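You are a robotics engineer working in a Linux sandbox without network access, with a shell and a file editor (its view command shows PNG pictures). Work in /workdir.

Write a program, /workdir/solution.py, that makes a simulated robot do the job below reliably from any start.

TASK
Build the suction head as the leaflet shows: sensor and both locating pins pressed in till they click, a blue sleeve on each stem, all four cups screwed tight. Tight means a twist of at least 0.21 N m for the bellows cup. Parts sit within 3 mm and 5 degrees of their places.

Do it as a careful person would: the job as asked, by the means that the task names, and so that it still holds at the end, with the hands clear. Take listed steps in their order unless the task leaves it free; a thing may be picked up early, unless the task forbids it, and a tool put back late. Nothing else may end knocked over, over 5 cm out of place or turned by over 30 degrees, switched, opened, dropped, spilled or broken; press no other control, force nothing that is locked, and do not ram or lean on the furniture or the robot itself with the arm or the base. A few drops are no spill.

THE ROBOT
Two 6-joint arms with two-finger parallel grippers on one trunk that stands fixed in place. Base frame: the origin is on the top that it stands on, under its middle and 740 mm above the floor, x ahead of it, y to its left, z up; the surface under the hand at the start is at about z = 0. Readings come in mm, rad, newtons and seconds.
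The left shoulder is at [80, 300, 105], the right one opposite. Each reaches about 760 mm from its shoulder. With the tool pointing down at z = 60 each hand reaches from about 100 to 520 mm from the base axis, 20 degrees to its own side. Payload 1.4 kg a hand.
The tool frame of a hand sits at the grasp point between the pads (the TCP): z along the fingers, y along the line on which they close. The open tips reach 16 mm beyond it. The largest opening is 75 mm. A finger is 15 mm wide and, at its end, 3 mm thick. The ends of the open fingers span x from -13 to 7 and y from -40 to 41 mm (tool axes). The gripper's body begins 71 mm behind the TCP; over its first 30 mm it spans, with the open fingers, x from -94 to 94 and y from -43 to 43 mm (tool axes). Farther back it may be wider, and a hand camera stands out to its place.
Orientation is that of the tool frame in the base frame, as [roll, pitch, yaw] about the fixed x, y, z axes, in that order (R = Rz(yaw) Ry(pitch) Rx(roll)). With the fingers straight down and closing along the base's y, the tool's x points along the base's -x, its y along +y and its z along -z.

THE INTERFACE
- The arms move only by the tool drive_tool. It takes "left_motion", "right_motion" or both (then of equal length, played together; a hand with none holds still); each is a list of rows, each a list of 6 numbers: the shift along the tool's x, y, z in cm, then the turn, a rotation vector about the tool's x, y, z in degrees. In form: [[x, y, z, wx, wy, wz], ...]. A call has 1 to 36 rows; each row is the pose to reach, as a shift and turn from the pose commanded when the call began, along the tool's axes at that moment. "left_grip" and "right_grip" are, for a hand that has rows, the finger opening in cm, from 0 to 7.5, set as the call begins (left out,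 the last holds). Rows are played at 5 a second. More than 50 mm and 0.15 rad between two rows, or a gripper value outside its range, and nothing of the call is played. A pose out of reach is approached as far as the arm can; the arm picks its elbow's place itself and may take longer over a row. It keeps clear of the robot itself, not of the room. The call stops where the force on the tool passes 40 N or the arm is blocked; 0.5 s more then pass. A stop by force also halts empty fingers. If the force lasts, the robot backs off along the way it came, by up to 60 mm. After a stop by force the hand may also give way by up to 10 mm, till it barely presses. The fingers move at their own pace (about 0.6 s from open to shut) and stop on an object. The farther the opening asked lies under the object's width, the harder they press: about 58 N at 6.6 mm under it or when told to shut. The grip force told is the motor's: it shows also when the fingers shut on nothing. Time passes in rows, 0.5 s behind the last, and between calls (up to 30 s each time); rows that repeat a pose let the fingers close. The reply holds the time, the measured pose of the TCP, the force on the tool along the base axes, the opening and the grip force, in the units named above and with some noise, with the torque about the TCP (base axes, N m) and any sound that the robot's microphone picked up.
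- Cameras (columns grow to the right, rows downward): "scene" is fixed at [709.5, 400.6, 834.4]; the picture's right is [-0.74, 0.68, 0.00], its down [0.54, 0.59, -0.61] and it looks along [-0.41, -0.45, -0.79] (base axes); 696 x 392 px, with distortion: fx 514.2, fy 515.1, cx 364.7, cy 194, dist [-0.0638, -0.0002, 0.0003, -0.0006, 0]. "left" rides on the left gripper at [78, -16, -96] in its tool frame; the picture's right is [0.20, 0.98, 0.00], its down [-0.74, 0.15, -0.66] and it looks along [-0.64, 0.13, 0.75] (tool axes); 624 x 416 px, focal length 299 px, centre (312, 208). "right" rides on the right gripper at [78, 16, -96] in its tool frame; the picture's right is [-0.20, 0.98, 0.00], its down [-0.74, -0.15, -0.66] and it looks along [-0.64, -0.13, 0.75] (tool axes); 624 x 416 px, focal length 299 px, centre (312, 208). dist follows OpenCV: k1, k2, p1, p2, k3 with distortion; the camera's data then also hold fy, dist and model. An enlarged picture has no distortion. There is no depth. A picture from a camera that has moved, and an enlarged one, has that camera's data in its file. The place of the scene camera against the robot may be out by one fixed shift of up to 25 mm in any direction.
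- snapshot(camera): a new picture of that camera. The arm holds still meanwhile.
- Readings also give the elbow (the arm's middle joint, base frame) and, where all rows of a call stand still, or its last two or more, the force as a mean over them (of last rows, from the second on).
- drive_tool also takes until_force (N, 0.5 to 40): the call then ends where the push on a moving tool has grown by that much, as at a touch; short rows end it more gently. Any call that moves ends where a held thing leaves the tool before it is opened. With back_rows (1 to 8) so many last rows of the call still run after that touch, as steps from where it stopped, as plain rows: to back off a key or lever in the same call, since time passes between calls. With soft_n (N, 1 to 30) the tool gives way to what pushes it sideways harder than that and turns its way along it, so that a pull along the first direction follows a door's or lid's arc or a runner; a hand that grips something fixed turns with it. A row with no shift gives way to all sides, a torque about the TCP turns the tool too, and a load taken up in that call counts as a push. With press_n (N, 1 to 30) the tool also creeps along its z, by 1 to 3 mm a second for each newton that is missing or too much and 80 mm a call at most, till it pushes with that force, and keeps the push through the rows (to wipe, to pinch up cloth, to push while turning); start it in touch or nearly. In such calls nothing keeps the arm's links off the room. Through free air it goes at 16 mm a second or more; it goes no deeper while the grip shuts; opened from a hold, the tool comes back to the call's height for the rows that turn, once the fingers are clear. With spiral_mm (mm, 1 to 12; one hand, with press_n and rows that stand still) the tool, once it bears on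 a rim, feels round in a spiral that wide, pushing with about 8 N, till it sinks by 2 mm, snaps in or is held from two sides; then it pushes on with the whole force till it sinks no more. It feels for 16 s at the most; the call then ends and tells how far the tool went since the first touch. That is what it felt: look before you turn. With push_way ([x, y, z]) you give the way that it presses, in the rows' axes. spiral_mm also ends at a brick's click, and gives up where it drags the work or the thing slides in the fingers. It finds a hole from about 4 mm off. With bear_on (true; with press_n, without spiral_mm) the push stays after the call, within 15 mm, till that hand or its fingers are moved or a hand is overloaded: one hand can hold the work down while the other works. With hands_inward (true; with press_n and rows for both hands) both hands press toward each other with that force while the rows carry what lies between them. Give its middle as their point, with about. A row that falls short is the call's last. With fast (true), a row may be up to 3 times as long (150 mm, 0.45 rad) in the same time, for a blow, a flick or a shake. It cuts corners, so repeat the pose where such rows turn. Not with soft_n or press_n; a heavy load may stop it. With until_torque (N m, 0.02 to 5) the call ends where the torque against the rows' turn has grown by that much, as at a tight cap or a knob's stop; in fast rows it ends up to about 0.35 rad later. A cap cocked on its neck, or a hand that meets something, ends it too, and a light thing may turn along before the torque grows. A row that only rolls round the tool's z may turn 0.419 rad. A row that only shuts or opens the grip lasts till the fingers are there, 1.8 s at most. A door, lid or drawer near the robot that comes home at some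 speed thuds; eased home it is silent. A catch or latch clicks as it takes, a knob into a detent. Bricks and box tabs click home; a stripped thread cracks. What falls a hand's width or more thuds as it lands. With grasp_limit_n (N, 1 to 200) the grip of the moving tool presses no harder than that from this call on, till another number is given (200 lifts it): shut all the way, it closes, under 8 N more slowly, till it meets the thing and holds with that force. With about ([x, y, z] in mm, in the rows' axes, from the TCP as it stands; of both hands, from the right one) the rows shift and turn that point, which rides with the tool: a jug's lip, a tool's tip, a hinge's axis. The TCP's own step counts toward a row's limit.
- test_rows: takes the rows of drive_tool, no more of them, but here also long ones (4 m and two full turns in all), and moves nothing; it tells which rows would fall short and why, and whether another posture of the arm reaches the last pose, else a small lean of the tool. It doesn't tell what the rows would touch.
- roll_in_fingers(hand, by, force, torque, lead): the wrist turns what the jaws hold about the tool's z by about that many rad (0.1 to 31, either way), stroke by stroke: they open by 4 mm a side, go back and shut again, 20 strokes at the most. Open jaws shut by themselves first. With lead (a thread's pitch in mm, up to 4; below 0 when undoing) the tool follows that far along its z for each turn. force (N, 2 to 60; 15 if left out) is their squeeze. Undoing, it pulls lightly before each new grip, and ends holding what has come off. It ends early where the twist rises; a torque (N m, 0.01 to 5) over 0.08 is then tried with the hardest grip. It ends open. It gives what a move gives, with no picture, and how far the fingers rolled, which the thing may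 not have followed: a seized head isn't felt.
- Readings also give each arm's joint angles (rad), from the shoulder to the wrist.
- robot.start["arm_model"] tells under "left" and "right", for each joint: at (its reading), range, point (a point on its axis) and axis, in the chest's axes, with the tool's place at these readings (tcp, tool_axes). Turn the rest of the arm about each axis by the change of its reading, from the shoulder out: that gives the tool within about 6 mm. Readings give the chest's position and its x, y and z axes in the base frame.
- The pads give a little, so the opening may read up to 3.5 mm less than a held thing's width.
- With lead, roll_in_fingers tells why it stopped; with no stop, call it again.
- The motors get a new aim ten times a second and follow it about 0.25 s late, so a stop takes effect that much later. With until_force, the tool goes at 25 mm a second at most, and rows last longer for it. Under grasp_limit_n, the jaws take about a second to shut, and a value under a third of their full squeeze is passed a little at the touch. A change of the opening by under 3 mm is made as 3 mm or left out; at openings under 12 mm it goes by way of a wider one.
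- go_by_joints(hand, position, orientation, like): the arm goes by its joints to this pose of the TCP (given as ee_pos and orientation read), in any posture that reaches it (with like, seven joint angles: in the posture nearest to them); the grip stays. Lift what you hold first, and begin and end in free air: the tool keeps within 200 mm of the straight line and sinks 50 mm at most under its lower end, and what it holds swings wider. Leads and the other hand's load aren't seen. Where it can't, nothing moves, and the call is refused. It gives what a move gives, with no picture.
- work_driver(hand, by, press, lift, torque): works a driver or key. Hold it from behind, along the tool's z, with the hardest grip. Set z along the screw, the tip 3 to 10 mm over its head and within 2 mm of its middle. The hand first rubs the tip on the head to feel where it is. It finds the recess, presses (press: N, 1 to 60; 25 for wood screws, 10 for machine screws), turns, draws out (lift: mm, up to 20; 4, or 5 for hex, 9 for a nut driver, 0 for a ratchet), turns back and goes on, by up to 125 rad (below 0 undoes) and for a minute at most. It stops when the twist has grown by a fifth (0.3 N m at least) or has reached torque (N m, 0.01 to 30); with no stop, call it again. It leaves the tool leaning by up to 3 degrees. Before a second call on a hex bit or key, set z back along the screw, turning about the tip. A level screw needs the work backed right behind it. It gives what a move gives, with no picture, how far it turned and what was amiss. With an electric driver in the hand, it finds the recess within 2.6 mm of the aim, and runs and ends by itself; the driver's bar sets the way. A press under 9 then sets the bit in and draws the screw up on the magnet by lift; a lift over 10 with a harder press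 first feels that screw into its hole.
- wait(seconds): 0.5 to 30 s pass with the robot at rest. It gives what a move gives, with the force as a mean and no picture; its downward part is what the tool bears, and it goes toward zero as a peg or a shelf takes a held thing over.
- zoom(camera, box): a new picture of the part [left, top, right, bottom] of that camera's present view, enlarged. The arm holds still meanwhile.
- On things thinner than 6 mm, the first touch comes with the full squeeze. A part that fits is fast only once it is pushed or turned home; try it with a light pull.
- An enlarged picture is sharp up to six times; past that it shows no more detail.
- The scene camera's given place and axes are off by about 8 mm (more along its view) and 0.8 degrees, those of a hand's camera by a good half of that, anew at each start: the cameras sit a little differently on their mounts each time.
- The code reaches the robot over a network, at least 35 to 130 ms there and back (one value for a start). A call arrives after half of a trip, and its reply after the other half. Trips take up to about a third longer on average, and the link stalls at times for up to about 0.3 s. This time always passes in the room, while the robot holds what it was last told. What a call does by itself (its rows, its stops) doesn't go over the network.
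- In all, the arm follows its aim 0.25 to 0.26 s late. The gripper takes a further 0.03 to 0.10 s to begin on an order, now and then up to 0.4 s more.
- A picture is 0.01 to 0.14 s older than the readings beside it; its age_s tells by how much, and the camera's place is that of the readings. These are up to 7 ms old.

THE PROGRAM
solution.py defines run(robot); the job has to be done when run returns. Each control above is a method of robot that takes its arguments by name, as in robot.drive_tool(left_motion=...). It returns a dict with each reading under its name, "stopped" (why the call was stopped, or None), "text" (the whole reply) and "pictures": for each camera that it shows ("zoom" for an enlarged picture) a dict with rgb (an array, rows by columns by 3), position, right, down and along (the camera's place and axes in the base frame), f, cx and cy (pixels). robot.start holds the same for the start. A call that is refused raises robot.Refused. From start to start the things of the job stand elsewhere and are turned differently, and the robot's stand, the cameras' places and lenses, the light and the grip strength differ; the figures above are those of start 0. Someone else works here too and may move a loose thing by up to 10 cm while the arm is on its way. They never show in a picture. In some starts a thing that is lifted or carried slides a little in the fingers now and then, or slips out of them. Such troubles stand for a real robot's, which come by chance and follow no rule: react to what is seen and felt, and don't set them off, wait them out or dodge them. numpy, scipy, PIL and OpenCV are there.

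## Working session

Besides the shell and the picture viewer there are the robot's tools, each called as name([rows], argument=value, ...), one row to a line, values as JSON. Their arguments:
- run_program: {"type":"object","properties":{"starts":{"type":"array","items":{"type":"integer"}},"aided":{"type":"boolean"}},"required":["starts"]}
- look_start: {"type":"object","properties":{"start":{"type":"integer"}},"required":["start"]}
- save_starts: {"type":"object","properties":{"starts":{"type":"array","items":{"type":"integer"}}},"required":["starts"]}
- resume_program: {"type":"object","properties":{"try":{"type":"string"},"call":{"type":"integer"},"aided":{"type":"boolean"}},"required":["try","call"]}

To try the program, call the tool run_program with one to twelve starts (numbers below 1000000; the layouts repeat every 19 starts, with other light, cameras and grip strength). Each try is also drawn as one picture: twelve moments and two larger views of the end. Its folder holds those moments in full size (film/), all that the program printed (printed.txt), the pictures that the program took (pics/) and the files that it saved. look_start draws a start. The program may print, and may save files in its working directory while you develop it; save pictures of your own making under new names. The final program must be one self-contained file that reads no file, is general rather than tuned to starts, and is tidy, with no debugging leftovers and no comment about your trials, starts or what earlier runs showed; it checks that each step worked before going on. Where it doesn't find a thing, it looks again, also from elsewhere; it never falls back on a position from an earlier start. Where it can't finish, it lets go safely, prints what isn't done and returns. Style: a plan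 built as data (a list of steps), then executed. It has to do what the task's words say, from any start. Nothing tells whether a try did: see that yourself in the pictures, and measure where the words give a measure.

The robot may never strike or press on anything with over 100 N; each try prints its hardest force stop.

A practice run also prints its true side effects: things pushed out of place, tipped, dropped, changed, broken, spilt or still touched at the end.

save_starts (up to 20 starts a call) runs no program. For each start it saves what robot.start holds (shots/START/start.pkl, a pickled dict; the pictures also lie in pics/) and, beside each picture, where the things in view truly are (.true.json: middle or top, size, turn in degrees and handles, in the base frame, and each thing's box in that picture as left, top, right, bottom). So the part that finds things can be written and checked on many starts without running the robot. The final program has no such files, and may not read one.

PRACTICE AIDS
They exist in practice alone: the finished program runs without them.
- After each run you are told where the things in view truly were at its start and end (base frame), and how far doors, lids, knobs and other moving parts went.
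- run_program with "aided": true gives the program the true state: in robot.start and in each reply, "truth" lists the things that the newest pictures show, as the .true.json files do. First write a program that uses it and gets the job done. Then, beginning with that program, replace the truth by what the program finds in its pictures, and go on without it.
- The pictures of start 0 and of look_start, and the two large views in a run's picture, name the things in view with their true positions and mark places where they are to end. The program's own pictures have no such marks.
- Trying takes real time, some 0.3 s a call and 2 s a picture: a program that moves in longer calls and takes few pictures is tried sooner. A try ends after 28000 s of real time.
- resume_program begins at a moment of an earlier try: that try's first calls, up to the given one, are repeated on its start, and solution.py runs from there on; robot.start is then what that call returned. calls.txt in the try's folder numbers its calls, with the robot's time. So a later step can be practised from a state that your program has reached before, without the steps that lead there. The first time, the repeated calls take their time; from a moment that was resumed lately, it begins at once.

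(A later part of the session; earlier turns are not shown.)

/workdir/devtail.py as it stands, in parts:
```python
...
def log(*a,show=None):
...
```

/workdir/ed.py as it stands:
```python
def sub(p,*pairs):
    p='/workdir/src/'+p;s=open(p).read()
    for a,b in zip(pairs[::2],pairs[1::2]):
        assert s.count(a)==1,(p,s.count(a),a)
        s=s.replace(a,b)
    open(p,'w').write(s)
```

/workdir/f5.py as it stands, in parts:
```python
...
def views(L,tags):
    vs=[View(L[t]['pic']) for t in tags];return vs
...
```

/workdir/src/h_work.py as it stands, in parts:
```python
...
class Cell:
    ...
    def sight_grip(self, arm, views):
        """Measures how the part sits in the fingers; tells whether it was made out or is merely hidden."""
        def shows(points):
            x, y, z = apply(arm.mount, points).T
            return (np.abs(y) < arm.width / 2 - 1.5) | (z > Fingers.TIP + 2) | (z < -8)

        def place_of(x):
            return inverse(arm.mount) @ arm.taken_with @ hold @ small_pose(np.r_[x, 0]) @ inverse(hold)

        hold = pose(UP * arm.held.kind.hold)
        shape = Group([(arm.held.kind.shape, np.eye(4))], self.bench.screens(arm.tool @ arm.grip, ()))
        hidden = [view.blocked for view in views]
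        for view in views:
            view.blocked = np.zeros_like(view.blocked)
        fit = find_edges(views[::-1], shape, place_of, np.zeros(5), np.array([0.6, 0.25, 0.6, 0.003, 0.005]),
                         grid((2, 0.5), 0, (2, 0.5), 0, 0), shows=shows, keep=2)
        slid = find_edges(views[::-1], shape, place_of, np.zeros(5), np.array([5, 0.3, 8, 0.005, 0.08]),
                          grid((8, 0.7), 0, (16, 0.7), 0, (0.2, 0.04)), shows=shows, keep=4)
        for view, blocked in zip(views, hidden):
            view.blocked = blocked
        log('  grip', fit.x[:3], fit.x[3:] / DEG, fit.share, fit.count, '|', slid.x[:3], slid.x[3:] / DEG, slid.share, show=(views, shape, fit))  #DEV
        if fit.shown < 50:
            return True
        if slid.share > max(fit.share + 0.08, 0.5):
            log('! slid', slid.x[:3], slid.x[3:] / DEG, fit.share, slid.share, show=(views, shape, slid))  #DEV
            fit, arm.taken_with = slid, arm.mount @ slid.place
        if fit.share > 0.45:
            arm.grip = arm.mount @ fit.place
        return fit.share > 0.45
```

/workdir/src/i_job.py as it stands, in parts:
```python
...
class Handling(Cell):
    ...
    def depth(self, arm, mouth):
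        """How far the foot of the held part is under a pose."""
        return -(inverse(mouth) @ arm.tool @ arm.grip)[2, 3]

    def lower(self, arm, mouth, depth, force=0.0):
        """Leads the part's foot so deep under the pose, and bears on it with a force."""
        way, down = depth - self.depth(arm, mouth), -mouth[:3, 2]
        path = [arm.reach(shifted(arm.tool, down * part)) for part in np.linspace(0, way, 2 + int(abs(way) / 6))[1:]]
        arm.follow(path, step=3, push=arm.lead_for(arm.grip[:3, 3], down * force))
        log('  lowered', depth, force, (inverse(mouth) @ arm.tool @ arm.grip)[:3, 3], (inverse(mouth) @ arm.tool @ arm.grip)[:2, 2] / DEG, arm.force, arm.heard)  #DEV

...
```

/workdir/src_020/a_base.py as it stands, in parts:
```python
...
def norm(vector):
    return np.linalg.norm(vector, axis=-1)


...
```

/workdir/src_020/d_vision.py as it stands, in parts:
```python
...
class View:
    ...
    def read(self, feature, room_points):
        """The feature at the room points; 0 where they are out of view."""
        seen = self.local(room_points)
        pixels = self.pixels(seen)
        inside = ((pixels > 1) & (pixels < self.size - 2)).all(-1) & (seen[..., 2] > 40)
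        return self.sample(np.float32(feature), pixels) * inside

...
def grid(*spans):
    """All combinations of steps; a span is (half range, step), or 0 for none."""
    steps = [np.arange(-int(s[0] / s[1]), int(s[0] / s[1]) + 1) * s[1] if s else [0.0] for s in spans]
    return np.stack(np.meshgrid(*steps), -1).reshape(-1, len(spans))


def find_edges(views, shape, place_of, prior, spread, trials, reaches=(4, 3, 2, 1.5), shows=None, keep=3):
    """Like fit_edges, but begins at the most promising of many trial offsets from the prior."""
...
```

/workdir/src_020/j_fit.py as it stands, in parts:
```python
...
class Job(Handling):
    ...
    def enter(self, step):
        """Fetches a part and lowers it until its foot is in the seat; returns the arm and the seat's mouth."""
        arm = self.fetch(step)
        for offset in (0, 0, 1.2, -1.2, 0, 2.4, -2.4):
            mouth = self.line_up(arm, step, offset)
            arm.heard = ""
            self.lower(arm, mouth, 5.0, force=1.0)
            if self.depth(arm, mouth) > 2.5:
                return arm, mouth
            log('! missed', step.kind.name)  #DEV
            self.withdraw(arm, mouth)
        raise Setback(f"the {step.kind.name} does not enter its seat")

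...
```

```bash
cd /workdir && for r in runs/020_*; do echo $r $(grep -c missed $r/log.txt) $(grep -c '! slid' $r/log.txt) $(grep -c SETBACK $r/log.txt); done; grep -n -B14 -A3 'missed' runs/020_start0/log.txt | grep -v plate | cut -c1-170 | head -70
```

```text
runs/020_start0 7 1 1
runs/020_start11 0 1 1
runs/020_start12 0 0 10
runs/020_start15 0 1 1
runs/020_start16 3 1 1
runs/020_start18 0 0 0
runs/020_start20 0 1 0
runs/020_start26 0 1 1
runs/020_start28 2 2 1
runs/020_start36 2 2 0
runs/020_start5 1 0 0
runs/020_start8 1 0 0
48-[73]   closed 16.60 [-1.  -0.2  1.8]
49-[77]   grip [-0.99  0.03 -1.83] [ 0.  -0.3] 0.66 94 | [-0.11 -0.18 -3.15] [0.14 0.73] 0.72 #25
51-[77]   foot [ 2.86 -0.42 27.53] [-0.5   0.12]
52-[81]   grip [-1.01  0.07 -1.82] [ 0.02 -0.28] 0.68 97 | [-0.22 -0.15 -2.99] [0.12 0.66] 0.70 #27
54-[81]   foot [-1.72  2.23  1.5 ] [-0.3  -0.34]
55-[85]   grip [-1.02  0.04 -1.78] [ 0.01 -0.28] 0.70 99 | [-0.1  -0.22 -3.04] [0.05 0.54] 0.75 #29
57-[85]   foot [-0.85  0.66  4.57] [ 0.19 -0.1 ]
58-[89]   grip [-1.04  0.05 -1.78] [ 0.   -0.29] 0.68 97 | [-0.24 -0.17 -2.91] [0.05 0.53] 0.74 #31
60-[89]   foot [ 0.08 -0.13  2.09] [-0.04 -0.16]
61-[90]   lowered 5.00 1.00 [ 0.28 -0.09 -2.08] [0.29 0.25] [1.4 1.4 1.3] 
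62:[90] ! missed locating pin
63-[91]   lowered -8.00 0.00 [-1.06  1.13  6.25] [0.27 0.1 ] [-0.7 -1.  -1.4] 
64-[96]   grip [-0.98  0.02 -1.84] [-0.02 -0.3 ] 0.68 96 | [ 0.17 -0.26 -3.4 ] [0.1  0.69] 0.70 #33
66-[96]   foot [ 0.49  0.39 33.88] [0.46 0.29]
67-[100]   grip [-1.07  0.05 -1.72] [ 0.01 -0.33] 0.71 99 | [-0.1  -0.22 -3.04] [0.01 0.52] 0.73 #35
69-[100]   foot [-0.34  0.79  2.2 ] [-0.23 -0.39]
70-[104]   grip [-1.01  0.05 -1.83] [ 0.01 -0.27] 0.72 102 | [-0.03 -0.22 -3.16] [0.08 0.62] 0.76 #37
72-[104]   foot [-1.03  0.2   6.49] [0.35 0.05]
73-[108]   grip [-1.04  0.07 -1.77] [ 0.03 -0.29] 0.68 97 | [-0.28 -0.12 -2.91] [0.15 0.62] 0.70 #39
75-[108]   foot [0.01 1.45 0.88] [-0.14 -0.39]
76-[112]   grip [-1.01  0.04 -1.81] [ 0.   -0.28] 0.70 99 | [-0.12 -0.2  -3.03] [0.05 0.54] 0.75 #41
78-[112]   foot [-0.63  0.3   4.05] [0.22 0.06]
79-[113]   lowered 5.00 1.00 [-0.08  0.01 -2.  ] [0.3  0.42] [1.5 1.5 1.7] 
80:[113] ! missed locating pin
81-[114]   lowered -8.00 0.00 [-0.77  0.78  8.72] [0.32 0.3 ] [-1.8 -0.7 -1.7] 
82-[119]   grip [-0.94  0.02 -1.88] [-0.   -0.31] 0.68 96 | [ 0.06 -0.23 -3.29] [0.1  0.68] 0.72 #43
84-[119]   foot [-0.66  0.11 31.22] [0.11 0.07]
85-[123]   grip [-1.03  0.05 -1.8 ] [ 0.01 -0.3 ] 0.72 102 | [-0.22 -0.16 -2.9 ] [0.08 0.43] 0.72 #45
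87-[123]   foot [-0.15  0.12  6.23] [-0.   -0.09]
88-[127]   grip [-1.01  0.04 -1.82] [-0.   -0.29] 0.72 102 | [-0.13 -0.21 -3.01] [0.04 0.5 ] 0.77 #47
90-[127]   foot [-0.45  0.24  2.25] [-0.08 -0.17]
91-[128]   lowered 5.00 1.00 [-0.48  0.85 -2.4 ] [ 0.31 -0.  ] [1.8 1.4 2.1] 
92:[128] ! missed locating pin
93-[129]   lowered -8.00 0.00 [-2.13  0.66  8.08] [0.44 0.11] [-2.  -2.3 -1. ] 
94-[134]   grip [-1.05  0.05 -1.79] [-0.   -0.23] 0.62 88 | [-0.16 -0.17 -3.13] [0.14 0.82] 0.70 #49
96-[134]   foot [ 1.56 -0.15 29.1 ] [ 0.06 -0.28]
97-[138]   grip [-1.07  0.07 -1.74] [-0.02 -0.3 ] 0.68 95 | [-0.1  -0.22 -3.05] [0.04 0.58] 0.70 #51
99-[138]   foot [-0.52  0.03  1.48] [-0.03  0.29]
100-[142]   grip [-1.04  0.04 -1.76] [-0.02 -0.27] 0.63 90 | [-0.21 -0.18 -2.97] [0.08 0.62] 0.69 #53
102-[142]   foot [-0.26 -0.05  1.02] [-0.11  0.08]
103-[143]   lowered 5.00 1.00 [ 1.01 -0.61 -2.32] [-0.09  0.32] [1.5 1.6 2.5] 
104:[143] ! missed locating pin
105-[144]   lowered -8.00 0.00 [-0.57 -0.17 10.19] [-0.1   0.33] [-2.  -1.2 -0.5] 
106-[149]   grip [-0.83  0.01 -2.07] [ 0.02 -0.32] 0.68 97 | [-0.06 -0.19 -3.14] [0.12 0.42] 0.71 #55
108-[149]   foot [ 0.35  1.29 28.47] [-0.09 -0.29]
109-[153]   grip [-1.51  0.13 -2.54] [ 0.   -0.46] 0.68 97 | [-0.36 -0.18 -4.27] [0.05 0.75] 0.74 #57
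111-[153]   foot [-0.13  0.41  0.1 ] [-0.04  0.04]
112-[154]   lowered 5.00 1.00 [ 0.42  0.5  -1.54] [0.07 0.27] [-0.5 -0.4  0.3] 
113:[154] ! missed locating pin
114-[155]   lowered -8.00 0.00 [-0.8   0.83  9.76] [0.16 0.34] [-0.6 -1.9 -1.1] 
115-[160]   grip [-1.37  0.08 -2.73] [-0.05 -0.42] 0.66 92 | [-0.18 -0.22 -4.49] [0.09 0.83] 0.76 #59
116-[160] ! slid [-0.18 -0.22 -4.49] [0.09 0.83] 0.66 0.76 #60
118-[160]   foot [-1.5   1.22 29.75] [ 0.78 -1.06]
119-[164]   grip [-0.24  0.06 -0.96] [-0.04 -0.14] 0.76 113 | [-0.11  0.04 -1.11] [-0.03 -0.09] 0.76 #62
121-[164]   foot [ 0.08 -0.06  1.5 ] [-0.15  0.08]
122-[165]   lowered 5.00 1.00 [-0.71  1.12 -2.11] [ 0.3  -0.09] [1.8 0.4 1.2] 
123:[165] ! missed locating pin
124-[166]   lowered -8.00 0.00 [-1.11  1.23 10.09] [ 0.34 -0.06] [-2.6 -2.2 -2. ] 
125-[171]   grip [-0.46  0.08 -0.65] [-0.13  0.21] 0.71 105 | [ 0.12 -0.06 -1.52] [-0.    0.93] 0.74 #64
--
209-[286]   closed 20.00 [-0.6 -2.   0.1]
210-[290]   grip [-0.56 -0.09 -0.54] [0.06 0.27] 0.90 124 | [-0.56 -0.1  -0.56] [0.08 0.37] 0.90 #104
212-[290]   foot [ 2.6  -0.97 33.27] [ 0.02 -0.01]
213-[294]   grip [-0.54 -0.09 -0.56] [0.08 0.27] 0.94 130 | [-0.52 -0.09 -0.6 ] [0.11 0.32] 0.95 #106
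215-[294]   foot [0.61 0.77 0.91] [-0.08  0.13]
216-[298]   grip [-0.52 -0.11 -0.58] [0.08 0.22] 0.93 128 | [-0.51 -0.11 -0.6 ] [0.13 0.27] 0.93 #108
218-[298]   foot [1.02 2.9  0.66] [-0.62 -0.57]
219-[302]   grip [-0.57 -0.09 -0.52] [0.14 0.25] 0.92 127 | [-0.56 -0.09 -0.54] [0.19 0.34] 0.93 #110
221-[302]   foot [-0.32 -0.19  3.79] [0.01 0.16]
222-[303]   lowered 5.00 1.00 [-0.17 -0.77 -0.56] [0.6 0.4] [-1.6 -2.4  0.2] 
```

```bash
cd /workdir && sed -n 125,150p runs/020_start0/log.txt | cut -c1-170; cat > q16.py <<'EOF'
import glob,re,numpy as np,sys
out={}
for f in sorted(sum([glob.glob(f'runs/{r}_*/log.txt') for r in sys.argv[1:]],[])):
    L=open(f).read().split('\n');kind=None
    for i,l in enumerate(L):
        m=re.match(r'\[\d+\] (sensor|locating pin|sleeve|cup) (left|right) .*lean (-?\d+)',l)
        if m: kind=m[1];lean=m[3]
        if ' grip ' in l: g=re.findall(r'\[([^\]]*)\]',l)[1:]
        if 'lowered 5.00' in l:
            v=re.findall(r'\[([^\]]*)\]',l);z=float(v[1].split()[2]);miss='missed' in L[i+1]
            out.setdefault(kind,[]).append((z,miss,f[5:-8],lean,v[1],v[3],g))
for k,v in out.items():
    print(k,np.sort([round(-e[0],1) for e in v]))
    for e in v:
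        if e[1]:print('   ',*e[2:6],'|',*e[6],sep=' ; ')
EOF
python q16.py 019 020
```

```text
[171]   grip [-0.46  0.08 -0.65] [-0.13  0.21] 0.71 105 | [ 0.12 -0.06 -1.52] [-0.    0.93] 0.74 #64
[171]   plate [-0.25  0.15  0.38] [-0.   -0.   -0.01] 0.85 530 #65
[171]   foot [ 2.29 -0.71 29.51] [ 0.35 -0.45]
[175]   grip [-0.61  0.15 -0.51] [-0.06  0.3 ] 0.75 109 | [-0.24  0.05 -1.14] [0.04 0.93] 0.80 #66
[175]   plate [ 0.1  -0.26  0.15] [0.01 0.11 0.05] 0.81 411 #67
[175]   foot [-0.1   1.08  0.87] [-0.19 -0.14]
[179]   grip [-0.62  0.13 -0.47] [-0.13  0.19] 0.77 112 | [-0.22  0.01 -1.11] [-0.06  0.8 ] 0.78 #68
[179]   plate [-0.02 -0.25 -0.02] [-0.12  0.03  0.  ] 0.84 444 #69
[179]   foot [0.76 0.35 2.59] [-0.3   0.01]
[183]   grip [-0.6   0.16 -0.46] [-0.08  0.13] 0.69 101 | [-0.15  0.01 -1.17] [-0.03  0.81] 0.76 #70
[183]   plate [ 0.38 -0.54 -0.41] [ 0.03 -0.    0.11] 0.82 430 #71
[183]   foot [1.36 3.96 3.92] [-0.35 -0.76]
[187]   grip [-0.61  0.15 -0.45] [-0.1   0.15] 0.71 104 | [-0.21  0.01 -1.18] [-0.02  0.96] 0.77 #72
[187]   plate [ 0.32 -0.64  0.09] [0.06 0.1  0.08] 0.82 443 #73
[187]   foot [-0.27 -0.15  2.55] [0.1  0.25]
[188]   lowered 5.00 1.00 [ 0.87 -1.21 -2.68] [0.01 0.49] [1.7 1.5 1.1] 
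[189]   lowered 12 2 [ 1.56 -1.42 -6.81] [0.04 0.78] [-0.1 -0.7  4.9] 
[190]   lowered 12 6 [ 1.83 -1.72 -8.3 ] [-0.08  0.81] [0.5 1.  8.5] 
[191]   lowered 12 10 [ 2.01 -1.77 -9.82] [-0.05  0.93] [-0.6 -0.8 10.2] 
[192]   lowered 12 15 [  2.79  -1.95 -14.45] [-0.48  0.71] [-0.2  0.3 15.6] : snap
[197]   plate [-0.5   0.28 -0.85] [-0.2  -0.13 -0.2 ] 0.78 436 #74
[197]   on seat -12.00 [-0.36  0.53  0.24] 0.92 132 #75
[197] checked locating pin 0.24
[198] locating pin right [ 259. -159.    7.] lean 0 tip 0 slant 0 heading -49 cost 2.63
[202]   holder [-0.26  0.93  0.21 -0.01] 0.79 197 #76
[202]   part locating pin [ 259.12 -160.89    8.21] 0.00 [ 0.36 -0.46 -0.45  0.  ] 0.87 161 #77
sensor [0.8 1.  1.1 1.2 1.2 1.3 1.6 1.6 1.8 1.9 4.6 5.1 5.3 5.6 6.  6.3 6.4 6.5
 6.8 7.1 7.5 7.6 7.7 8.4 8.8 9.2]
    ; 019_start12 ; 20 ;  0.11 -1.11 -1.23 ;  1.  -0.7  5.8 ; | ; -0.09  0.05  0.04 ; -0.02  0.07 ; -0.07  0.04  0.02 ; -0.03  0.1 
    ; 019_start12 ; 20 ;  0.13 -0.29 -1.02 ;  0.7 -0.3  7.7 ; | ; -0.13  0.03  0.09 ; -0.07  0.07 ; -0.16  0.04  0.1  ; -0.08  0.07
    ; 019_start5 ; 28 ; -1.58 -1.22 -1.33 ;  0.  -0.2  6.3 ; | ;  0.86 -0.23 -0.61 ; -0.   -0.57 ;  0.23 -0.14 -0.13 ; -0.17 -1.44
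    ; 019_start5 ; 28 ; -1.61 -2.02 -0.77 ; -1.1  0.1  6.7 ; | ;  0.27 -0.17  0.09 ; 0.   0.11 ;  0.33 -0.17 -0.2  ; -0.17 -1.39
    ; 020_start16 ; 28 ; -0.77 -1.39 -1.77 ; -0.6 -0.5  4.1 ; | ;  0.63 -0.28 -0.11 ;  0.11 -0.41 ; -0.76 -0.15  0.85 ;  0.08 -1.89
    ; 020_start16 ; 28 ; -0.   -0.26 -1.86 ; -0.2 -0.7  5.7 ; | ;  0.64 -0.27 -0.11 ;  0.14 -0.42 ; -0.64 -0.15  0.78 ;  0.1  -1.83
    ; 020_start28 ; 20 ; -0.28 -1.21 -1.23 ; 0.4 0.3 8.2 ; | ;  0.19 -0.02 -0.08 ;  0.01 -0.11 ; -0.13  0.03  0.   ; -0.12 -1.79
    ; 020_start36 ; 20 ;  0.26 -0.58 -1.06 ; 0.4 0.5 5.7 ; | ; -0.19  0.02  0.15 ; -0.01 -0.05 ; -0.29  0.03  0.25 ; -0.03 -0.14
    ; 020_start36 ; 20 ;  0.58 -1.01 -1.56 ;  0.  -0.2  5.6 ; | ; 0.01 0.02 0.01 ; -0.07  0.02 ;  0.02  0.02 -0.02 ; -0.07  0.06
    ; 020_start5 ; 28 ;  0.25 -0.83 -1.57 ; -1.  -1.   6.8 ; | ;  1.49 -0.27 -0.84 ; -0.01 -0.63 ;  0.96 -0.24 -0.4  ;  0.01 -1.53
locating pin [1.5 2.  2.1 2.1 2.3 2.4 2.6 2.6 2.7 2.7 2.8 2.9 2.9 3.1 3.1 3.1 3.1 3.2
 3.2 3.2 3.3 3.3 3.4 3.4 3.6 3.6 3.6 3.7 3.7 3.9 3.9 3.9 4.2 4.2 4.4 4.4
 4.7]
    ; 020_start0 ; 0 ;  0.28 -0.09 -2.08 ; 1.4 1.4 1.3 ; | ; -1.04  0.05 -1.78 ;  0.   -0.29 ; -0.24 -0.17 -2.91 ; 0.05 0.53
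    ; 020_start0 ; 0 ; -0.08  0.01 -2.   ; 1.5 1.5 1.7 ; | ; -1.01  0.04 -1.81 ;  0.   -0.28 ; -0.12 -0.2  -3.03 ; 0.05 0.54
    ; 020_start0 ; 0 ; -0.48  0.85 -2.4  ; 1.8 1.4 2.1 ; | ; -1.01  0.04 -1.82 ; -0.   -0.29 ; -0.13 -0.21 -3.01 ; 0.04 0.5 
    ; 020_start0 ; 0 ;  1.01 -0.61 -2.32 ; 1.5 1.6 2.5 ; | ; -1.04  0.04 -1.76 ; -0.02 -0.27 ; -0.21 -0.18 -2.97 ; 0.08 0.62
    ; 020_start0 ; 0 ;  0.42  0.5  -1.54 ; -0.5 -0.4  0.3 ; | ; -1.51  0.13 -2.54 ;  0.   -0.46 ; -0.36 -0.18 -4.27 ; 0.05 0.75
    ; 020_start0 ; 0 ; -0.71  1.12 -2.11 ; 1.8 0.4 1.2 ; | ; -0.24  0.06 -0.96 ; -0.04 -0.14 ; -0.11  0.04 -1.11 ; -0.03 -0.09
sleeve [-0.5  0.6  4.   4.4  5.   5.   5.   5.1  5.2  5.4  5.5  5.5  5.5  5.7
  5.7  5.8  5.8  5.8  5.9  5.9  6.1  6.1  6.1  6.2  6.2  6.2  6.3  6.4
  6.4  6.4  6.4  6.5  6.5  6.6  6.7  6.7  6.7  7.   7.1  7.2  7.2  7.3
  7.3  7.3  7.4  7.6  7.6  7.6  7.7  7.7  7.7  7.7  7.9  8.1  8.2  8.4
  8.7  9.5]
    ; 020_start0 ; 0 ; -0.17 -0.77 -0.56 ; -1.6 -2.4  0.2 ; | ; -0.57 -0.09 -0.52 ; 0.14 0.25 ; -0.56 -0.09 -0.54 ; 0.19 0.34
    ; 020_start16 ; 0 ; -0.79 -1.03  0.47 ;  1.3 -0.1  7.6 ; | ;  0.02 -0.1  -0.31 ; -0.1   0.48 ;  0.08 -0.11 -0.4  ; -0.16  0.64
cup [-1.1 -0.1  3.4  3.5  3.6  3.6  3.7  3.7  3.7  3.7  3.7  3.8  3.8  3.9
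  3.9  3.9  3.9  3.9  3.9  3.9  3.9  4.   4.   4.   4.   4.1  4.1  4.1
  4.1  4.1  4.2  4.2  4.2  4.2  4.3  4.3  4.4  4.4  4.4  4.4  4.5  4.5
  4.5  4.5  4.5  4.5  4.5  4.6  4.6  4.6  4.9  5.1  5.2  5.2]
    ; 020_start28 ; 0 ; -1.1  -0.05  1.15 ;  0.  -0.1  6.7 ; | ; -0.01 -0.02 -0.44 ; -0.04 -0.43 ;  0.   -0.02 -0.44 ; -0.04 -0.48
    ; 020_start8 ; 28 ; 0.02 0.25 0.13 ;  0.9 -1.7  4.2 ; | ;  0.57 -0.03 -0.49 ; -0.03 -0.41 ;  0.67  0.01 -0.39 ;  0.07 -1.  
```

```bash
cd /workdir && python - <<'EOF'
from ed import sub
sub('j_fit.py','''            self.lower(arm, mouth, 5.0, force=1.0)
            if self.depth(arm, mouth) > 2.5:
                return arm, mouth
''','''            for aimed, hopeful, enough in ((5.0, -9.0, 2.5), (8.0, 1.4, 3.0)):
                if self.depth(arm, mouth) > hopeful:
                    self.lower(arm, mouth, aimed, force=1.0)
                    if self.depth(arm, mouth) > enough:
                        return arm, mouth
''')
sub('j_fit.py','''            for aimed, hopeful, enough in ((5.0, -9.0, 2.5), (8.0, 1.4, 3.0)):
                if self.depth(arm, mouth) > hopeful:
                    self.lower(arm, mouth, aimed, force=1.0)
                    if self.depth(arm, mouth) > enough:
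                        return arm, mouth
''','''            self.lower(arm, mouth, 5.0, force=1.0)
            if 1.4 < self.depth(arm, mouth) < 3:
                self.lower(arm, mouth, 8.0, force=1.0)
            if self.depth(arm, mouth) >= 3:
                return arm, mouth
''')
sub('h_work.py','''        fit = find_edges(views[::-1], shape, place_of, np.zeros(5), np.array([0.6, 0.25, 0.6, 0.003, 0.005]),
                         grid((2, 0.5), 0, (2, 0.5), 0, 0), shows=shows, keep=2)
''','''        firm = np.array([0.6, 0.25, 0.6, 0.003, 0.015])
        fit = find_edges(views[::-1], shape, place_of, np.zeros(5), firm, grid((2, 0.5), 0, (2, 0.5), 0, 0),
                         shows=shows, keep=2)
''','''        if slid.share > max(fit.share + 0.08, 0.5):
''','''        if slid.share > max(fit.share + 0.08 * (norm(fit.x / firm) < 3), 0.5):
''')
EOF
python lint.py; python build.py dv.py; rm -rf src_021; cp -r src src_021
```

```text
undefined []
unused ['run']
unknown attrs []
lines 2260 long 9
```

run_program(starts=[12,35,33,22,23,19,31,21,25,32,29,27])

```text
start 12: the program ran to its end; ended at 1291 s after 708 calls; force stops 0; side effects: none; picture: runs/021_start12/film.png
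truly, at the start (base frame, mm): spacer sleeve middle [148.0, -184.0, 11.0], turned -84.0 degrees; spacer sleeve middle [292.0, -149.0, 11.0], turned -114.0 degrees; spacer sleeve middle [306.0, -356.0, 11.0], turned -84.0 degrees; spacer sleeve middle [351.0, -433.0, 11.0], turned -85.0 degrees; bellows cup middle [169.0, 5.0, 19.0], turned -170.0 degrees; bellows cup middle [372.0, 12.0, 19.0], turned 145.0 degrees; bellows cup middle [169.0, -429.0, 19.0], turned -162.0 degrees; bellows cup middle [259.0, -529.0, 19.0], turned 143.0 degrees; locating pin middle [472.0, -465.0, 37.0], turned 164.0 degrees; locating pin middle [440.0, -571.0, 37.0], turned 164.0 degrees; part sensor middle [456.0, -518.0, 36.0], turned 164.0 degrees; pin holder middle [456.0, -518.0, 10.0], turned -106.0 degrees
truly, at the end (base frame, mm): spacer sleeve middle [404.0, -172.0, 69.0], turned -8.0 degrees; spacer sleeve middle [404.0, -308.0, 69.0], turned 78.0 degrees; spacer sleeve middle [332.0, -307.0, 69.0], turned 38.0 degrees; spacer sleeve middle [332.0, -172.0, 69.0], turned -32.0 degrees; bellows cup middle [404.0, -308.0, 98.0], turned 120.0 degrees; bellows cup middle [404.0, -172.0, 98.0], turned -174.0 degrees; bellows cup middle [332.0, -308.0, 98.0], turned -114.0 degrees; bellows cup middle [332.0, -172.0, 98.0], turned -48.0 degrees; locating pin middle [326.0, -240.0, 75.0], turned -155.0 degrees; locating pin middle [410.0, -240.0, 75.0], turned -172.0 degrees; part sensor middle [368.0, -240.0, 74.0], turned -153.0 degrees; pin holder middle [456.0, -518.0, 10.0], turned -107.0 degrees
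! slid [-0.6  -0.04  0.04] [ 0.06 -2.5 ] 0.58 0.69 #13
! missed sleeve
! missed sleeve
SETBACK cup (-68, -36) the cup is not as it was
SETBACK cup (-68, -36) the cup is not as it was
The suction head is built.
cpu 75 calls 708

start 35: the program ran to its end; ended at 1373 s after 697 calls; force stops 0; side effects: none; picture: runs/021_start35/film.png
truly, at the start (base frame, mm): spacer sleeve middle [218.0, -185.0, 11.0], turned -41.0 degrees; spacer sleeve middle [156.0, -136.0, 11.0], turned -82.0 degrees; spacer sleeve middle [329.0, -302.0, 11.0], turned -56.0 degrees; spacer sleeve middle [368.0, -341.0, 11.0], turned -34.0 degrees; bellows cup middle [169.0, 20.0, 19.0], turned -126.0 degrees; bellows cup middle [425.0, -510.0, 19.0], turned -168.0 degrees; bellows cup middle [509.0, -383.0, 19.0], turned -165.0 degrees; locating pin middle [553.0, -318.0, 37.0], turned -132.0 degrees; locating pin middle [635.0, -391.0, 37.0], turned -132.0 degrees; part sensor middle [594.0, -354.0, 36.0], turned -132.0 degrees; leaflet middle [456.0, -16.0, 133.0], turned -57.0 degrees
truly, at the end (base frame, mm): spacer sleeve middle [432.0, -215.0, 69.0], turned 103.0 degrees; spacer sleeve middle [285.0, -170.0, 69.0], turned -100.0 degrees; spacer sleeve middle [381.0, -266.0, 69.0], turned 63.0 degrees; spacer sleeve middle [336.0, -119.0, 69.0], turned 61.0 degrees; bellows cup middle [337.0, -119.0, 98.0], turned -32.0 degrees; bellows cup middle [433.0, -215.0, 98.0], turned 5.0 degrees; bellows cup middle [286.0, -170.0, 98.0], turned -13.0 degrees; bellows cup middle [382.0, -266.0, 98.0], turned 171.0 degrees; locating pin middle [330.0, -222.0, 75.0], turned -122.0 degrees; locating pin middle [388.0, -162.0, 75.0], turned -169.0 degrees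; part sensor middle [359.0, -192.0, 74.0], turned -91.0 degrees; leaflet middle [456.0, -16.0, 133.0], turned -57.0 degrees
! missed sensor
! missed sensor
! other grasp 0 heading 41 slant 0 cost 6.55
! missed cup
The suction head is built.
cpu 97 calls 697

start 33: the program ran to its end; ended at 1230 s after 671 calls; force stops 1, the hardest at 42 N; side effects: none; picture: runs/021_start33/film.png
truly, at the start (base frame, mm): spacer sleeve middle [263.0, -201.0, 11.0], turned -44.0 degrees; spacer sleeve middle [161.0, -112.0, 11.0], turned -76.0 degrees; spacer sleeve middle [373.0, -405.0, 11.0], turned -69.0 degrees; spacer sleeve middle [435.0, -376.0, 11.0], turned -76.0 degrees; bellows cup middle [84.0, -90.0, 19.0], turned -157.0 degrees; bellows cup middle [252.0, -8.0, 19.0], turned -168.0 degrees; bellows cup middle [361.0, -497.0, 19.0], turned -100.0 degrees; bellows cup middle [456.0, -445.0, 19.0], turned -153.0 degrees; locating pin middle [475.0, -221.0, 37.0], turned -104.0 degrees; locating pin middle [581.0, -248.0, 37.0], turned -104.0 degrees; part sensor middle [528.0, -234.0, 36.0], turned -104.0 degrees; pin holder middle [528.0, -234.0, 10.0], turned -14.0 degrees; leaflet middle [535.0, 19.0, 133.0], turned -43.0 degrees
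truly, at the end (base frame, mm): spacer sleeve middle [433.0, -215.0, 69.0], turned -8.0 degrees; spacer sleeve middle [336.0, -119.0, 69.0], turned -109.0 degrees; spacer sleeve middle [382.0, -266.0, 69.0], turned -84.0 degrees; spacer sleeve middle [286.0, -169.0, 69.0], turned -25.0 degrees; bellows cup middle [433.0, -215.0, 98.0], turned -169.0 degrees; bellows cup middle [286.0, -170.0, 98.0], turned -100.0 degrees; bellows cup middle [382.0, -266.0, 98.0], turned -39.0 degrees; bellows cup middle [337.0, -119.0, 98.0], turned -1.0 degrees; locating pin middle [330.0, -222.0, 75.0], turned 165.0 degrees; locating pin middle [389.0, -163.0, 75.0], turned -77.0 degrees; part sensor middle [360.0, -192.0, 75.0], turned 31.0 degrees; pin holder middle [527.0, -234.0, 10.0], turned -14.0 degrees; leaflet middle [535.0, 19.0, 133.0], turned -43.0 degrees
! slid [ 0.24 -0.39 -3.69] [-0.41 -4.58] 0.63 0.64 #13
! missed sleeve
SETBACK sleeve (68, 36) the right arm stopped: stopped in row 7 (right hand): the force on the tool passed its limit at 42 N (the readings are from af
The suction head is built.
cpu 70 calls 671

start 22: the program ran to its end; ended at 1449 s after 709 calls; force stops 0; side effects: none; picture: runs/021_start22/film.png
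truly, at the start (base frame, mm): spacer sleeve middle [232.0, 283.0, 11.0], turned -150.0 degrees; spacer sleeve middle [436.0, 216.0, 11.0], turned -102.0 degrees; spacer sleeve middle [79.0, -10.0, 11.0], turned -109.0 degrees; spacer sleeve middle [188.0, 51.0, 11.0], turned -109.0 degrees; bellows cup middle [309.0, 311.0, 19.0], turned 148.0 degrees; bellows cup middle [454.0, 311.0, 19.0], turned 109.0 degrees; bellows cup middle [60.0, -147.0, 19.0], turned 116.0 degrees; bellows cup middle [93.0, -92.0, 19.0], turned 131.0 degrees; locating pin middle [298.0, -79.0, 37.0], turned 125.0 degrees; locating pin middle [208.0, -142.0, 37.0], turned 125.0 degrees; part sensor middle [253.0, -111.0, 36.0], turned 125.0 degrees; pin holder middle [253.0, -111.0, 10.0], turned -145.0 degrees; leaflet middle [578.0, 48.0, 133.0], turned -123.0 degrees
truly, at the end (base frame, mm): spacer sleeve middle [229.0, 42.0, 69.0], turned 169.0 degrees; spacer sleeve middle [280.0, -8.0, 69.0], turned 81.0 degrees; bellows cup middle [376.0, 88.0, 98.0], turned -168.0 degrees; bellows cup middle [325.0, 139.0, 98.0], turned 179.0 degrees; bellows cup middle [280.0, -8.0, 98.0], turned 107.0 degrees; bellows cup middle [229.0, 42.0, 98.0], turned 79.0 degrees; locating pin middle [273.0, 95.0, 75.0], turned 174.0 degrees; locating pin middle [332.0, 34.0, 75.0], turned 13.0 degrees; part sensor middle [303.0, 65.0, 74.0], turned -51.0 degrees; pin holder middle [252.0, -110.0, 10.0], turned -144.0 degrees; leaflet middle [578.0, 48.0, 133.0], turned -123.0 degrees
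! other grasp -14 heading 30 slant 0 cost 9.16
SETBACK sensor (0, 0) the way to the sensor's place is not free
! slid [ 2.04 -0.41 -0.99] [-0.06  1.05] 0.60 0.61 #23
! slid [-2.03 -0.16  0.67] [0.09 0.66] 0.81 0.82 #117
The suction head is built.
cpu 88 calls 709

start 23: the program ran to its end; ended at 1389 s after 691 calls; force stops 0; side effects: none; picture: runs/021_start23/film.png
truly, at the start (base frame, mm): spacer sleeve middle [307.0, 236.0, 11.0], turned -95.0 degrees; spacer sleeve middle [338.0, 291.0, 11.0], turned -123.0 degrees; spacer sleeve middle [105.0, -21.0, 11.0], turned -86.0 degrees; spacer sleeve middle [235.0, 20.0, 11.0], turned -50.0 degrees; bellows cup middle [251.0, 243.0, 19.0], turned 142.0 degrees; bellows cup middle [426.0, 267.0, 19.0], turned -165.0 degrees; bellows cup middle [294.0, -210.0, 19.0], turned -169.0 degrees; bellows cup middle [212.0, -161.0, 19.0], turned -148.0 degrees; locating pin middle [430.0, -124.0, 37.0], turned 150.0 degrees; locating pin middle [374.0, -219.0, 37.0], turned 150.0 degrees; part sensor middle [402.0, -171.0, 36.0], turned 150.0 degrees; pin holder middle [402.0, -171.0, 10.0], turned -120.0 degrees; leaflet middle [566.0, 223.0, 133.0], turned -90.0 degrees
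truly, at the end (base frame, mm): spacer sleeve middle [354.0, 43.0, 69.0], turned 17.0 degrees; bellows cup middle [282.0, 42.0, 98.0], turned 54.0 degrees; bellows cup middle [282.0, 178.0, 98.0], turned -179.0 degrees; bellows cup middle [354.0, 42.0, 98.0], turned -98.0 degrees; bellows cup middle [354.0, 178.0, 98.0], turned -100.0 degrees; locating pin middle [359.0, 109.0, 75.0], turned -155.0 degrees; locating pin middle [276.0, 110.0, 75.0], turned 170.0 degrees; part sensor middle [318.0, 110.0, 74.0], turned 151.0 degrees; pin holder middle [402.0, -171.0, 10.0], turned -120.0 degrees; leaflet middle [566.0, 223.0, 133.0], turned -90.0 degrees
! set down [193.92 -52.43   0.  ] heading 110 tip 0
! other grasp 0 heading 105 slant 36 cost 8.31
The suction head is built.
cpu 79 calls 691

start 19: the program ran to its end; ended at 1382 s after 658 calls; force stops 0; side effects: none; picture: runs/021_start19/film.png
truly, at the start (base frame, mm): spacer sleeve middle [498.0, 76.0, 11.0], turned 171.0 degrees; spacer sleeve middle [538.0, -44.0, 11.0], turned -178.0 degrees; spacer sleeve middle [278.0, 68.0, 11.0], turned -176.0 degrees; spacer sleeve middle [211.0, 36.0, 11.0], turned -164.0 degrees; bellows cup middle [623.0, 10.0, 19.0], turned 122.0 degrees; bellows cup middle [616.0, -59.0, 19.0], turned 78.0 degrees; bellows cup middle [181.0, 94.0, 19.0], turned 69.0 degrees; bellows cup middle [87.0, 72.0, 19.0], turned 54.0 degrees; locating pin middle [260.0, -161.0, 37.0], turned 73.0 degrees; locating pin middle [154.0, -129.0, 37.0], turned 73.0 degrees; part sensor middle [207.0, -145.0, 36.0], turned 73.0 degrees; leaflet middle [436.0, -341.0, 133.0], turned -177.0 degrees; pin holder middle [207.0, -145.0, 10.0], turned 163.0 degrees
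truly, at the end (base frame, mm): spacer sleeve middle [291.0, -32.0, 69.0], turned -81.0 degrees; spacer sleeve middle [292.0, -104.0, 69.0], turned 45.0 degrees; spacer sleeve middle [428.0, -32.0, 69.0], turned 44.0 degrees; spacer sleeve middle [428.0, -104.0, 69.0], turned 67.0 degrees; bellows cup middle [292.0, -104.0, 98.0], turned 137.0 degrees; bellows cup middle [292.0, -32.0, 98.0], turned 137.0 degrees; bellows cup middle [428.0, -32.0, 98.0], turned 69.0 degrees; bellows cup middle [428.0, -104.0, 98.0], turned 41.0 degrees; locating pin middle [360.0, -110.0, 75.0], turned 54.0 degrees; locating pin middle [360.0, -26.0, 75.0], turned 130.0 degrees; part sensor middle [360.0, -68.0, 74.0], turned 94.0 degrees; leaflet middle [436.0, -341.0, 133.0], turned -177.0 degrees; pin holder middle [207.0, -145.0, 10.0], turned 163.0 degrees
The suction head is built.
cpu 68 calls 658

start 31: the program ran to its end; ended at 1248 s after 688 calls; force stops 0; side effects: none; picture: runs/021_start31/film.png
truly, at the start (base frame, mm): spacer sleeve middle [148.0, -184.0, 11.0], turned -84.0 degrees; spacer sleeve middle [292.0, -149.0, 11.0], turned -114.0 degrees; spacer sleeve middle [306.0, -356.0, 11.0], turned -84.0 degrees; spacer sleeve middle [351.0, -433.0, 11.0], turned -85.0 degrees; bellows cup middle [169.0, 5.0, 19.0], turned -170.0 degrees; bellows cup middle [372.0, 12.0, 19.0], turned 145.0 degrees; bellows cup middle [169.0, -429.0, 19.0], turned -162.0 degrees; bellows cup middle [259.0, -529.0, 19.0], turned 143.0 degrees; locating pin middle [472.0, -465.0, 37.0], turned 164.0 degrees; locating pin middle [440.0, -571.0, 37.0], turned 164.0 degrees; part sensor middle [456.0, -518.0, 36.0], turned 164.0 degrees; pin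 holder middle [456.0, -518.0, 10.0], turned -106.0 degrees
truly, at the end (base frame, mm): spacer sleeve middle [404.0, -172.0, 69.0], turned -8.0 degrees; spacer sleeve middle [332.0, -307.0, 69.0], turned 116.0 degrees; spacer sleeve middle [404.0, -308.0, 69.0], turned -37.0 degrees; spacer sleeve middle [331.0, -172.0, 69.0], turned -33.0 degrees; bellows cup middle [332.0, -172.0, 98.0], turned -134.0 degrees; bellows cup middle [404.0, -172.0, 98.0], turned -174.0 degrees; bellows cup middle [404.0, -308.0, 98.0], turned -110.0 degrees; bellows cup middle [332.0, -308.0, 98.0], turned -169.0 degrees; locating pin middle [325.0, -240.0, 75.0], turned 63.0 degrees; locating pin middle [410.0, -240.0, 75.0], turned -172.0 degrees; part sensor middle [368.0, -240.0, 74.0], turned -161.0 degrees; pin holder middle [455.0, -518.0, 10.0], turned -106.0 degrees
! slid [-0.98 -0.05  0.31] [ 0.04 -2.93] 0.63 0.73 #13
! missed locating pin
SETBACK sleeve (68, 36) the sleeve is not as it was
! slid [-0.18 -0.   -4.51] [-0.87 -0.32] 0.58 0.82 #161
The suction head is built.
cpu 70 calls 688

start 21: the program ran to its end; ended at 1635 s after 1460 calls; force stops 0; side effects: none; picture: runs/021_start21/film.png
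truly, at the start (base frame, mm): spacer sleeve middle [222.0, -119.0, 11.0], turned -46.0 degrees; spacer sleeve middle [286.0, -8.0, 11.0], turned -46.0 degrees; spacer sleeve middle [368.0, -359.0, 11.0], turned -51.0 degrees; spacer sleeve middle [434.0, -344.0, 11.0], turned -47.0 degrees; bellows cup middle [65.0, -66.0, 19.0], turned -127.0 degrees; bellows cup middle [200.0, 16.0, 19.0], turned -150.0 degrees; bellows cup middle [415.0, -467.0, 19.0], turned -100.0 degrees; bellows cup middle [570.0, -404.0, 19.0], turned -159.0 degrees; locating pin middle [490.0, -239.0, 37.0], turned -133.0 degrees; locating pin middle [570.0, -313.0, 37.0], turned -133.0 degrees; part sensor middle [530.0, -276.0, 36.0], turned -133.0 degrees; leaflet middle [490.0, 12.0, 133.0], turned -49.0 degrees
truly, at the end (base frame, mm): spacer sleeve middle [222.0, -119.0, 11.0], turned -46.0 degrees; spacer sleeve middle [286.0, -8.0, 11.0], turned -46.0 degrees; spacer sleeve middle [368.0, -359.0, 11.0], turned -51.0 degrees; spacer sleeve middle [434.0, -344.0, 11.0], turned -47.0 degrees; bellows cup middle [65.0, -66.0, 19.0], turned -127.0 degrees; bellows cup middle [200.0, 16.0, 19.0], turned -150.0 degrees; locating pin middle [490.0, -239.0, 37.0], turned -133.0 degrees; locating pin middle [570.0, -313.0, 37.0], turned -133.0 degrees; part sensor middle [114.0, 55.0, 28.0], turned 83.0 degrees; leaflet middle [490.0, 12.0, 133.0], turned -49.0 degrees
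SETBACK sensor (0, 0) the sensor is not as it was
! missed sensor
! missed sensor
! missed sensor
! missed sensor
! missed sensor
! missed sensor
! missed sensor
SETBACK sensor (0, 0) the sensor does not enter its seat
! missed sensor
! missed sensor
! missed sensor
! missed sensor
! missed sensor
! missed sensor
! missed sensor
SETBACK sensor (0, 0) the sensor does not enter its seat
! set down [110.39  44.92   0.  ] heading 118 tip 0
! slid [ 1.6  -0.29 -1.46] [-0.32  0.61] 0.62 0.63 #141
! missed sensor
! missed sensor
! missed sensor
! missed sensor
! missed sensor
! missed sensor
! missed sensor
SETBACK sensor (0, 0) the sensor does not enter its seat
! missed sensor
! missed sensor
! missed sensor
! missed sensor
! missed sensor
! missed sensor
! missed sensor
SETBACK sensor (0, 0) the sensor does not enter its seat
! missed sensor
! missed sensor
! missed sensor
! missed sensor
! missed sensor
! missed sensor
! missed sensor
SETBACK sensor (0, 0) the sensor does not enter its seat
! set down [110.39  44.92   0.  ] heading 118 tip 0
! slid [ 1.58 -0.28 -1.5 ] [0.28 0.57] 0.58 0.62 #304
! missed sensor
! missed sensor
! missed sensor
! missed sensor
! missed sensor
! missed sensor
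! missed sensor
SETBACK sensor (0, 0) the sensor does not enter its seat
! missed sensor
! missed sensor
! missed sensor
! missed sensor
! missed sensor
! missed sensor
! missed sensor
SETBACK sensor (0, 0) the sensor does not enter its seat
! missed sensor
! missed sensor
! missed sensor
! missed sensor
! missed sensor
! missed sensor
! missed sensor
SETBACK sensor (0, 0) the sensor does not enter its seat
! set down [110.39  44.92   0.  ] heading 118 tip 0
! slid [ 0.54 -0.17 -1.19] [-0.16  1.56] 0.54 0.57 #491
! missed sensor
! missed sensor
! missed sensor
! missed sensor
! missed sensor
! missed sensor
! missed sensor
SETBACK sensor (0, 0) the sensor does not enter its seat
Stopped: the sensor does not enter its seat. Not done: press the sensor in, press locating pin 1 in, press locating pin 2 in, slide sleeve 1 on, slide sleeve 2 on, slide sleeve 3 on, slide sleeve 4 on, screw cup 1 tight, screw cup 2 tight, screw cup 3 tight, screw cup 4 tight.
! set down [110.39  44.92   0.  ] heading 118 tip 0
cpu 146 calls 1460

start 25: the program ran to its end; ended at 1326 s after 675 calls; force stops 0; side effects: none; picture: runs/021_start25/film.png
truly, at the start (base frame, mm): spacer sleeve middle [273.0, -99.0, 11.0], turned -34.0 degrees; spacer sleeve middle [360.0, -63.0, 11.0], turned -21.0 degrees; spacer sleeve middle [377.0, -381.0, 11.0], turned -45.0 degrees; spacer sleeve middle [445.0, -405.0, 11.0], turned -19.0 degrees; bellows cup middle [231.0, 4.0, 19.0], turned -97.0 degrees; bellows cup middle [70.0, -73.0, 19.0], turned -151.0 degrees; bellows cup middle [463.0, -456.0, 19.0], turned -140.0 degrees; bellows cup middle [525.0, -422.0, 19.0], turned -144.0 degrees; locating pin middle [520.0, -202.0, 37.0], turned -134.0 degrees; locating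 pin middle [599.0, -279.0, 37.0], turned -134.0 degrees; part sensor middle [559.0, -241.0, 36.0], turned -134.0 degrees; pin holder middle [559.0, -241.0, 10.0], turned -44.0 degrees; leaflet middle [503.0, 33.0, 133.0], turned -47.0 degrees
truly, at the end (base frame, mm): spacer sleeve middle [433.0, -215.0, 69.0], turned 151.0 degrees; spacer sleeve middle [382.0, -266.0, 69.0], turned -71.0 degrees; spacer sleeve middle [285.0, -170.0, 69.0], turned 19.0 degrees; spacer sleeve middle [336.0, -119.0, 69.0], turned -40.0 degrees; bellows cup middle [433.0, -215.0, 98.0], turned -100.0 degrees; bellows cup middle [337.0, -119.0, 98.0], turned -34.0 degrees; bellows cup middle [286.0, -170.0, 98.0], turned 57.0 degrees; bellows cup middle [382.0, -266.0, 98.0], turned 17.0 degrees; locating pin middle [329.0, -222.0, 75.0], turned -131.0 degrees; locating pin middle [388.0, -161.0, 76.0], turned 152.0 degrees; part sensor middle [359.0, -192.0, 74.0], turned -93.0 degrees; leaflet middle [503.0, 33.0, 133.0], turned -47.0 degrees; pin holder middle [559.0, -241.0, 10.0], turned -44.0 degrees
! slid [ 0.49 -0.01 -3.44] [0.29 1.55] 0.74 0.78 #48
! other grasp 0 heading 92 slant 18 cost 7.68
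! missed cup
! slid [ 1.37  0.14 -0.82] [-0.41 -1.1 ] 0.79 0.80 #142
The suction head is built.
cpu 89 calls 675

start 32: the program ran to its end; ended at 1193 s after 607 calls; force stops 0; side effects: none; picture: runs/021_start32/film.png
truly, at the start (base frame, mm): spacer sleeve middle [201.0, -177.0, 11.0], turned -70.0 degrees; spacer sleeve middle [249.0, -192.0, 11.0], turned -12.0 degrees; spacer sleeve middle [308.0, -381.0, 11.0], turned -26.0 degrees; spacer sleeve middle [500.0, -329.0, 11.0], turned -42.0 degrees; bellows cup middle [151.0, -199.0, 19.0], turned -117.0 degrees; bellows cup middle [120.0, -88.0, 19.0], turned -133.0 degrees; bellows cup middle [460.0, -494.0, 19.0], turned -172.0 degrees; bellows cup middle [543.0, -447.0, 19.0], turned -140.0 degrees; locating pin middle [581.0, -270.0, 37.0], turned -131.0 degrees; locating pin middle [664.0, -342.0, 37.0], turned -131.0 degrees; part sensor middle [623.0, -306.0, 36.0], turned -131.0 degrees; leaflet middle [433.0, -17.0, 133.0], turned -32.0 degrees
truly, at the end (base frame, mm): spacer sleeve middle [432.0, -215.0, 69.0], turned 2.0 degrees; bellows cup middle [337.0, -119.0, 98.0], turned 0.0 degrees; bellows cup middle [286.0, -170.0, 98.0], turned -81.0 degrees; bellows cup middle [382.0, -266.0, 98.0], turned -38.0 degrees; bellows cup middle [433.0, -215.0, 98.0], turned -53.0 degrees; locating pin middle [329.0, -222.0, 75.0], turned -91.0 degrees; locating pin middle [389.0, -162.0, 75.0], turned -172.0 degrees; part sensor middle [359.0, -192.0, 74.0], turned -104.0 degrees; leaflet middle [433.0, -17.0, 133.0], turned -32.0 degrees
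! other grasp 0 heading -104 slant 0 cost 6.55
The suction head is built.
cpu 62 calls 607

start 29: the program ran to its end; ended at 1402 s after 794 calls; force stops 0; side effects: none; picture: runs/021_start29/film.png
truly, at the start (base frame, mm): spacer sleeve middle [165.0, -223.0, 11.0], turned -25.0 degrees; spacer sleeve middle [251.0, -133.0, 11.0], turned -75.0 degrees; spacer sleeve middle [312.0, -317.0, 11.0], turned -71.0 degrees; spacer sleeve middle [430.0, -352.0, 11.0], turned -41.0 degrees; bellows cup middle [136.0, -69.0, 19.0], turned -113.0 degrees; bellows cup middle [69.0, -83.0, 19.0], turned -149.0 degrees; bellows cup middle [508.0, -450.0, 19.0], turned -113.0 degrees; bellows cup middle [572.0, -415.0, 19.0], turned -135.0 degrees; locating pin middle [509.0, -213.0, 37.0], turned -148.0 degrees; locating pin middle [567.0, -306.0, 37.0], turned -148.0 degrees; part sensor middle [538.0, -259.0, 36.0], turned -148.0 degrees; leaflet middle [535.0, 23.0, 133.0], turned -45.0 degrees
truly, at the end (base frame, mm): spacer sleeve middle [382.0, -266.0, 69.0], turned -3.0 degrees; spacer sleeve middle [432.0, -215.0, 69.0], turned 43.0 degrees; spacer sleeve middle [336.0, -119.0, 69.0], turned 8.0 degrees; spacer sleeve middle [285.0, -169.0, 69.0], turned 11.0 degrees; bellows cup middle [286.0, -170.0, 98.0], turned -61.0 degrees; bellows cup middle [337.0, -119.0, 98.0], turned -38.0 degrees; bellows cup middle [382.0, -266.0, 98.0], turned 24.0 degrees; bellows cup middle [433.0, -215.0, 98.0], turned -54.0 degrees; locating pin middle [329.0, -222.0, 75.0], turned -7.0 degrees; locating pin middle [389.0, -162.0, 75.0], turned -160.0 degrees; part sensor middle [359.0, -192.0, 74.0], turned -136.0 degrees; leaflet middle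 [535.0, 23.0, 133.0], turned -45.0 degrees
! other grasp 20 heading 5 slant 0 cost 8.58
! missed sensor
! missed sensor
! missed sensor
! missed sensor
! missed sensor
! other grasp 0 heading -109 slant 0 cost 6.62
The suction head is built.
cpu 82 calls 794

start 27: the program ran to its end; ended at 1183 s after 612 calls; force stops 0; side effects: none; picture: runs/021_start27/film.png
truly, at the start (base frame, mm): spacer sleeve middle [251.0, -24.0, 11.0], turned -82.0 degrees; spacer sleeve middle [319.0, -12.0, 11.0], turned -61.0 degrees; spacer sleeve middle [376.0, -442.0, 11.0], turned -26.0 degrees; spacer sleeve middle [398.0, -361.0, 11.0], turned -8.0 degrees; bellows cup middle [127.0, -66.0, 19.0], turned -119.0 degrees; bellows cup middle [158.0, -196.0, 19.0], turned -109.0 degrees; bellows cup middle [425.0, -483.0, 19.0], turned -104.0 degrees; bellows cup middle [570.0, -387.0, 19.0], turned -152.0 degrees; locating pin middle [487.0, -178.0, 37.0], turned -151.0 degrees; locating pin middle [540.0, -274.0, 37.0], turned -151.0 degrees; part sensor middle [513.0, -226.0, 36.0], turned -151.0 degrees; leaflet middle [560.0, 0.0, 133.0], turned -46.0 degrees
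truly, at the end (base frame, mm): spacer sleeve middle [336.0, -119.0, 69.0], turned -60.0 degrees; spacer sleeve middle [432.0, -215.0, 69.0], turned -162.0 degrees; spacer sleeve middle [285.0, -170.0, 69.0], turned 44.0 degrees; bellows cup middle [286.0, -170.0, 98.0], turned -67.0 degrees; bellows cup middle [382.0, -266.0, 98.0], turned -101.0 degrees; bellows cup middle [337.0, -119.0, 98.0], turned 60.0 degrees; bellows cup middle [433.0, -215.0, 98.0], turned -83.0 degrees; locating pin middle [329.0, -221.0, 75.0], turned 163.0 degrees; locating pin middle [388.0, -163.0, 75.0], turned -15.0 degrees; part sensor middle [359.0, -192.0, 74.0], turned 115.0 degrees; leaflet middle [560.0, 0.0, 133.0], turned -46.0 degrees
! slid [-0.09 -0.06 -2.39] [ 0.02 -0.05] 0.79 0.79 #41
! slid [ 0.85 -0.15 -0.03] [-0.58  0.39] 0.80 0.88 #96
! slid [ 3.27 -0.01 -3.94] [-0.28 -1.07] 0.78 0.79 #119
The suction head is built.
cpu 62 calls 612
```

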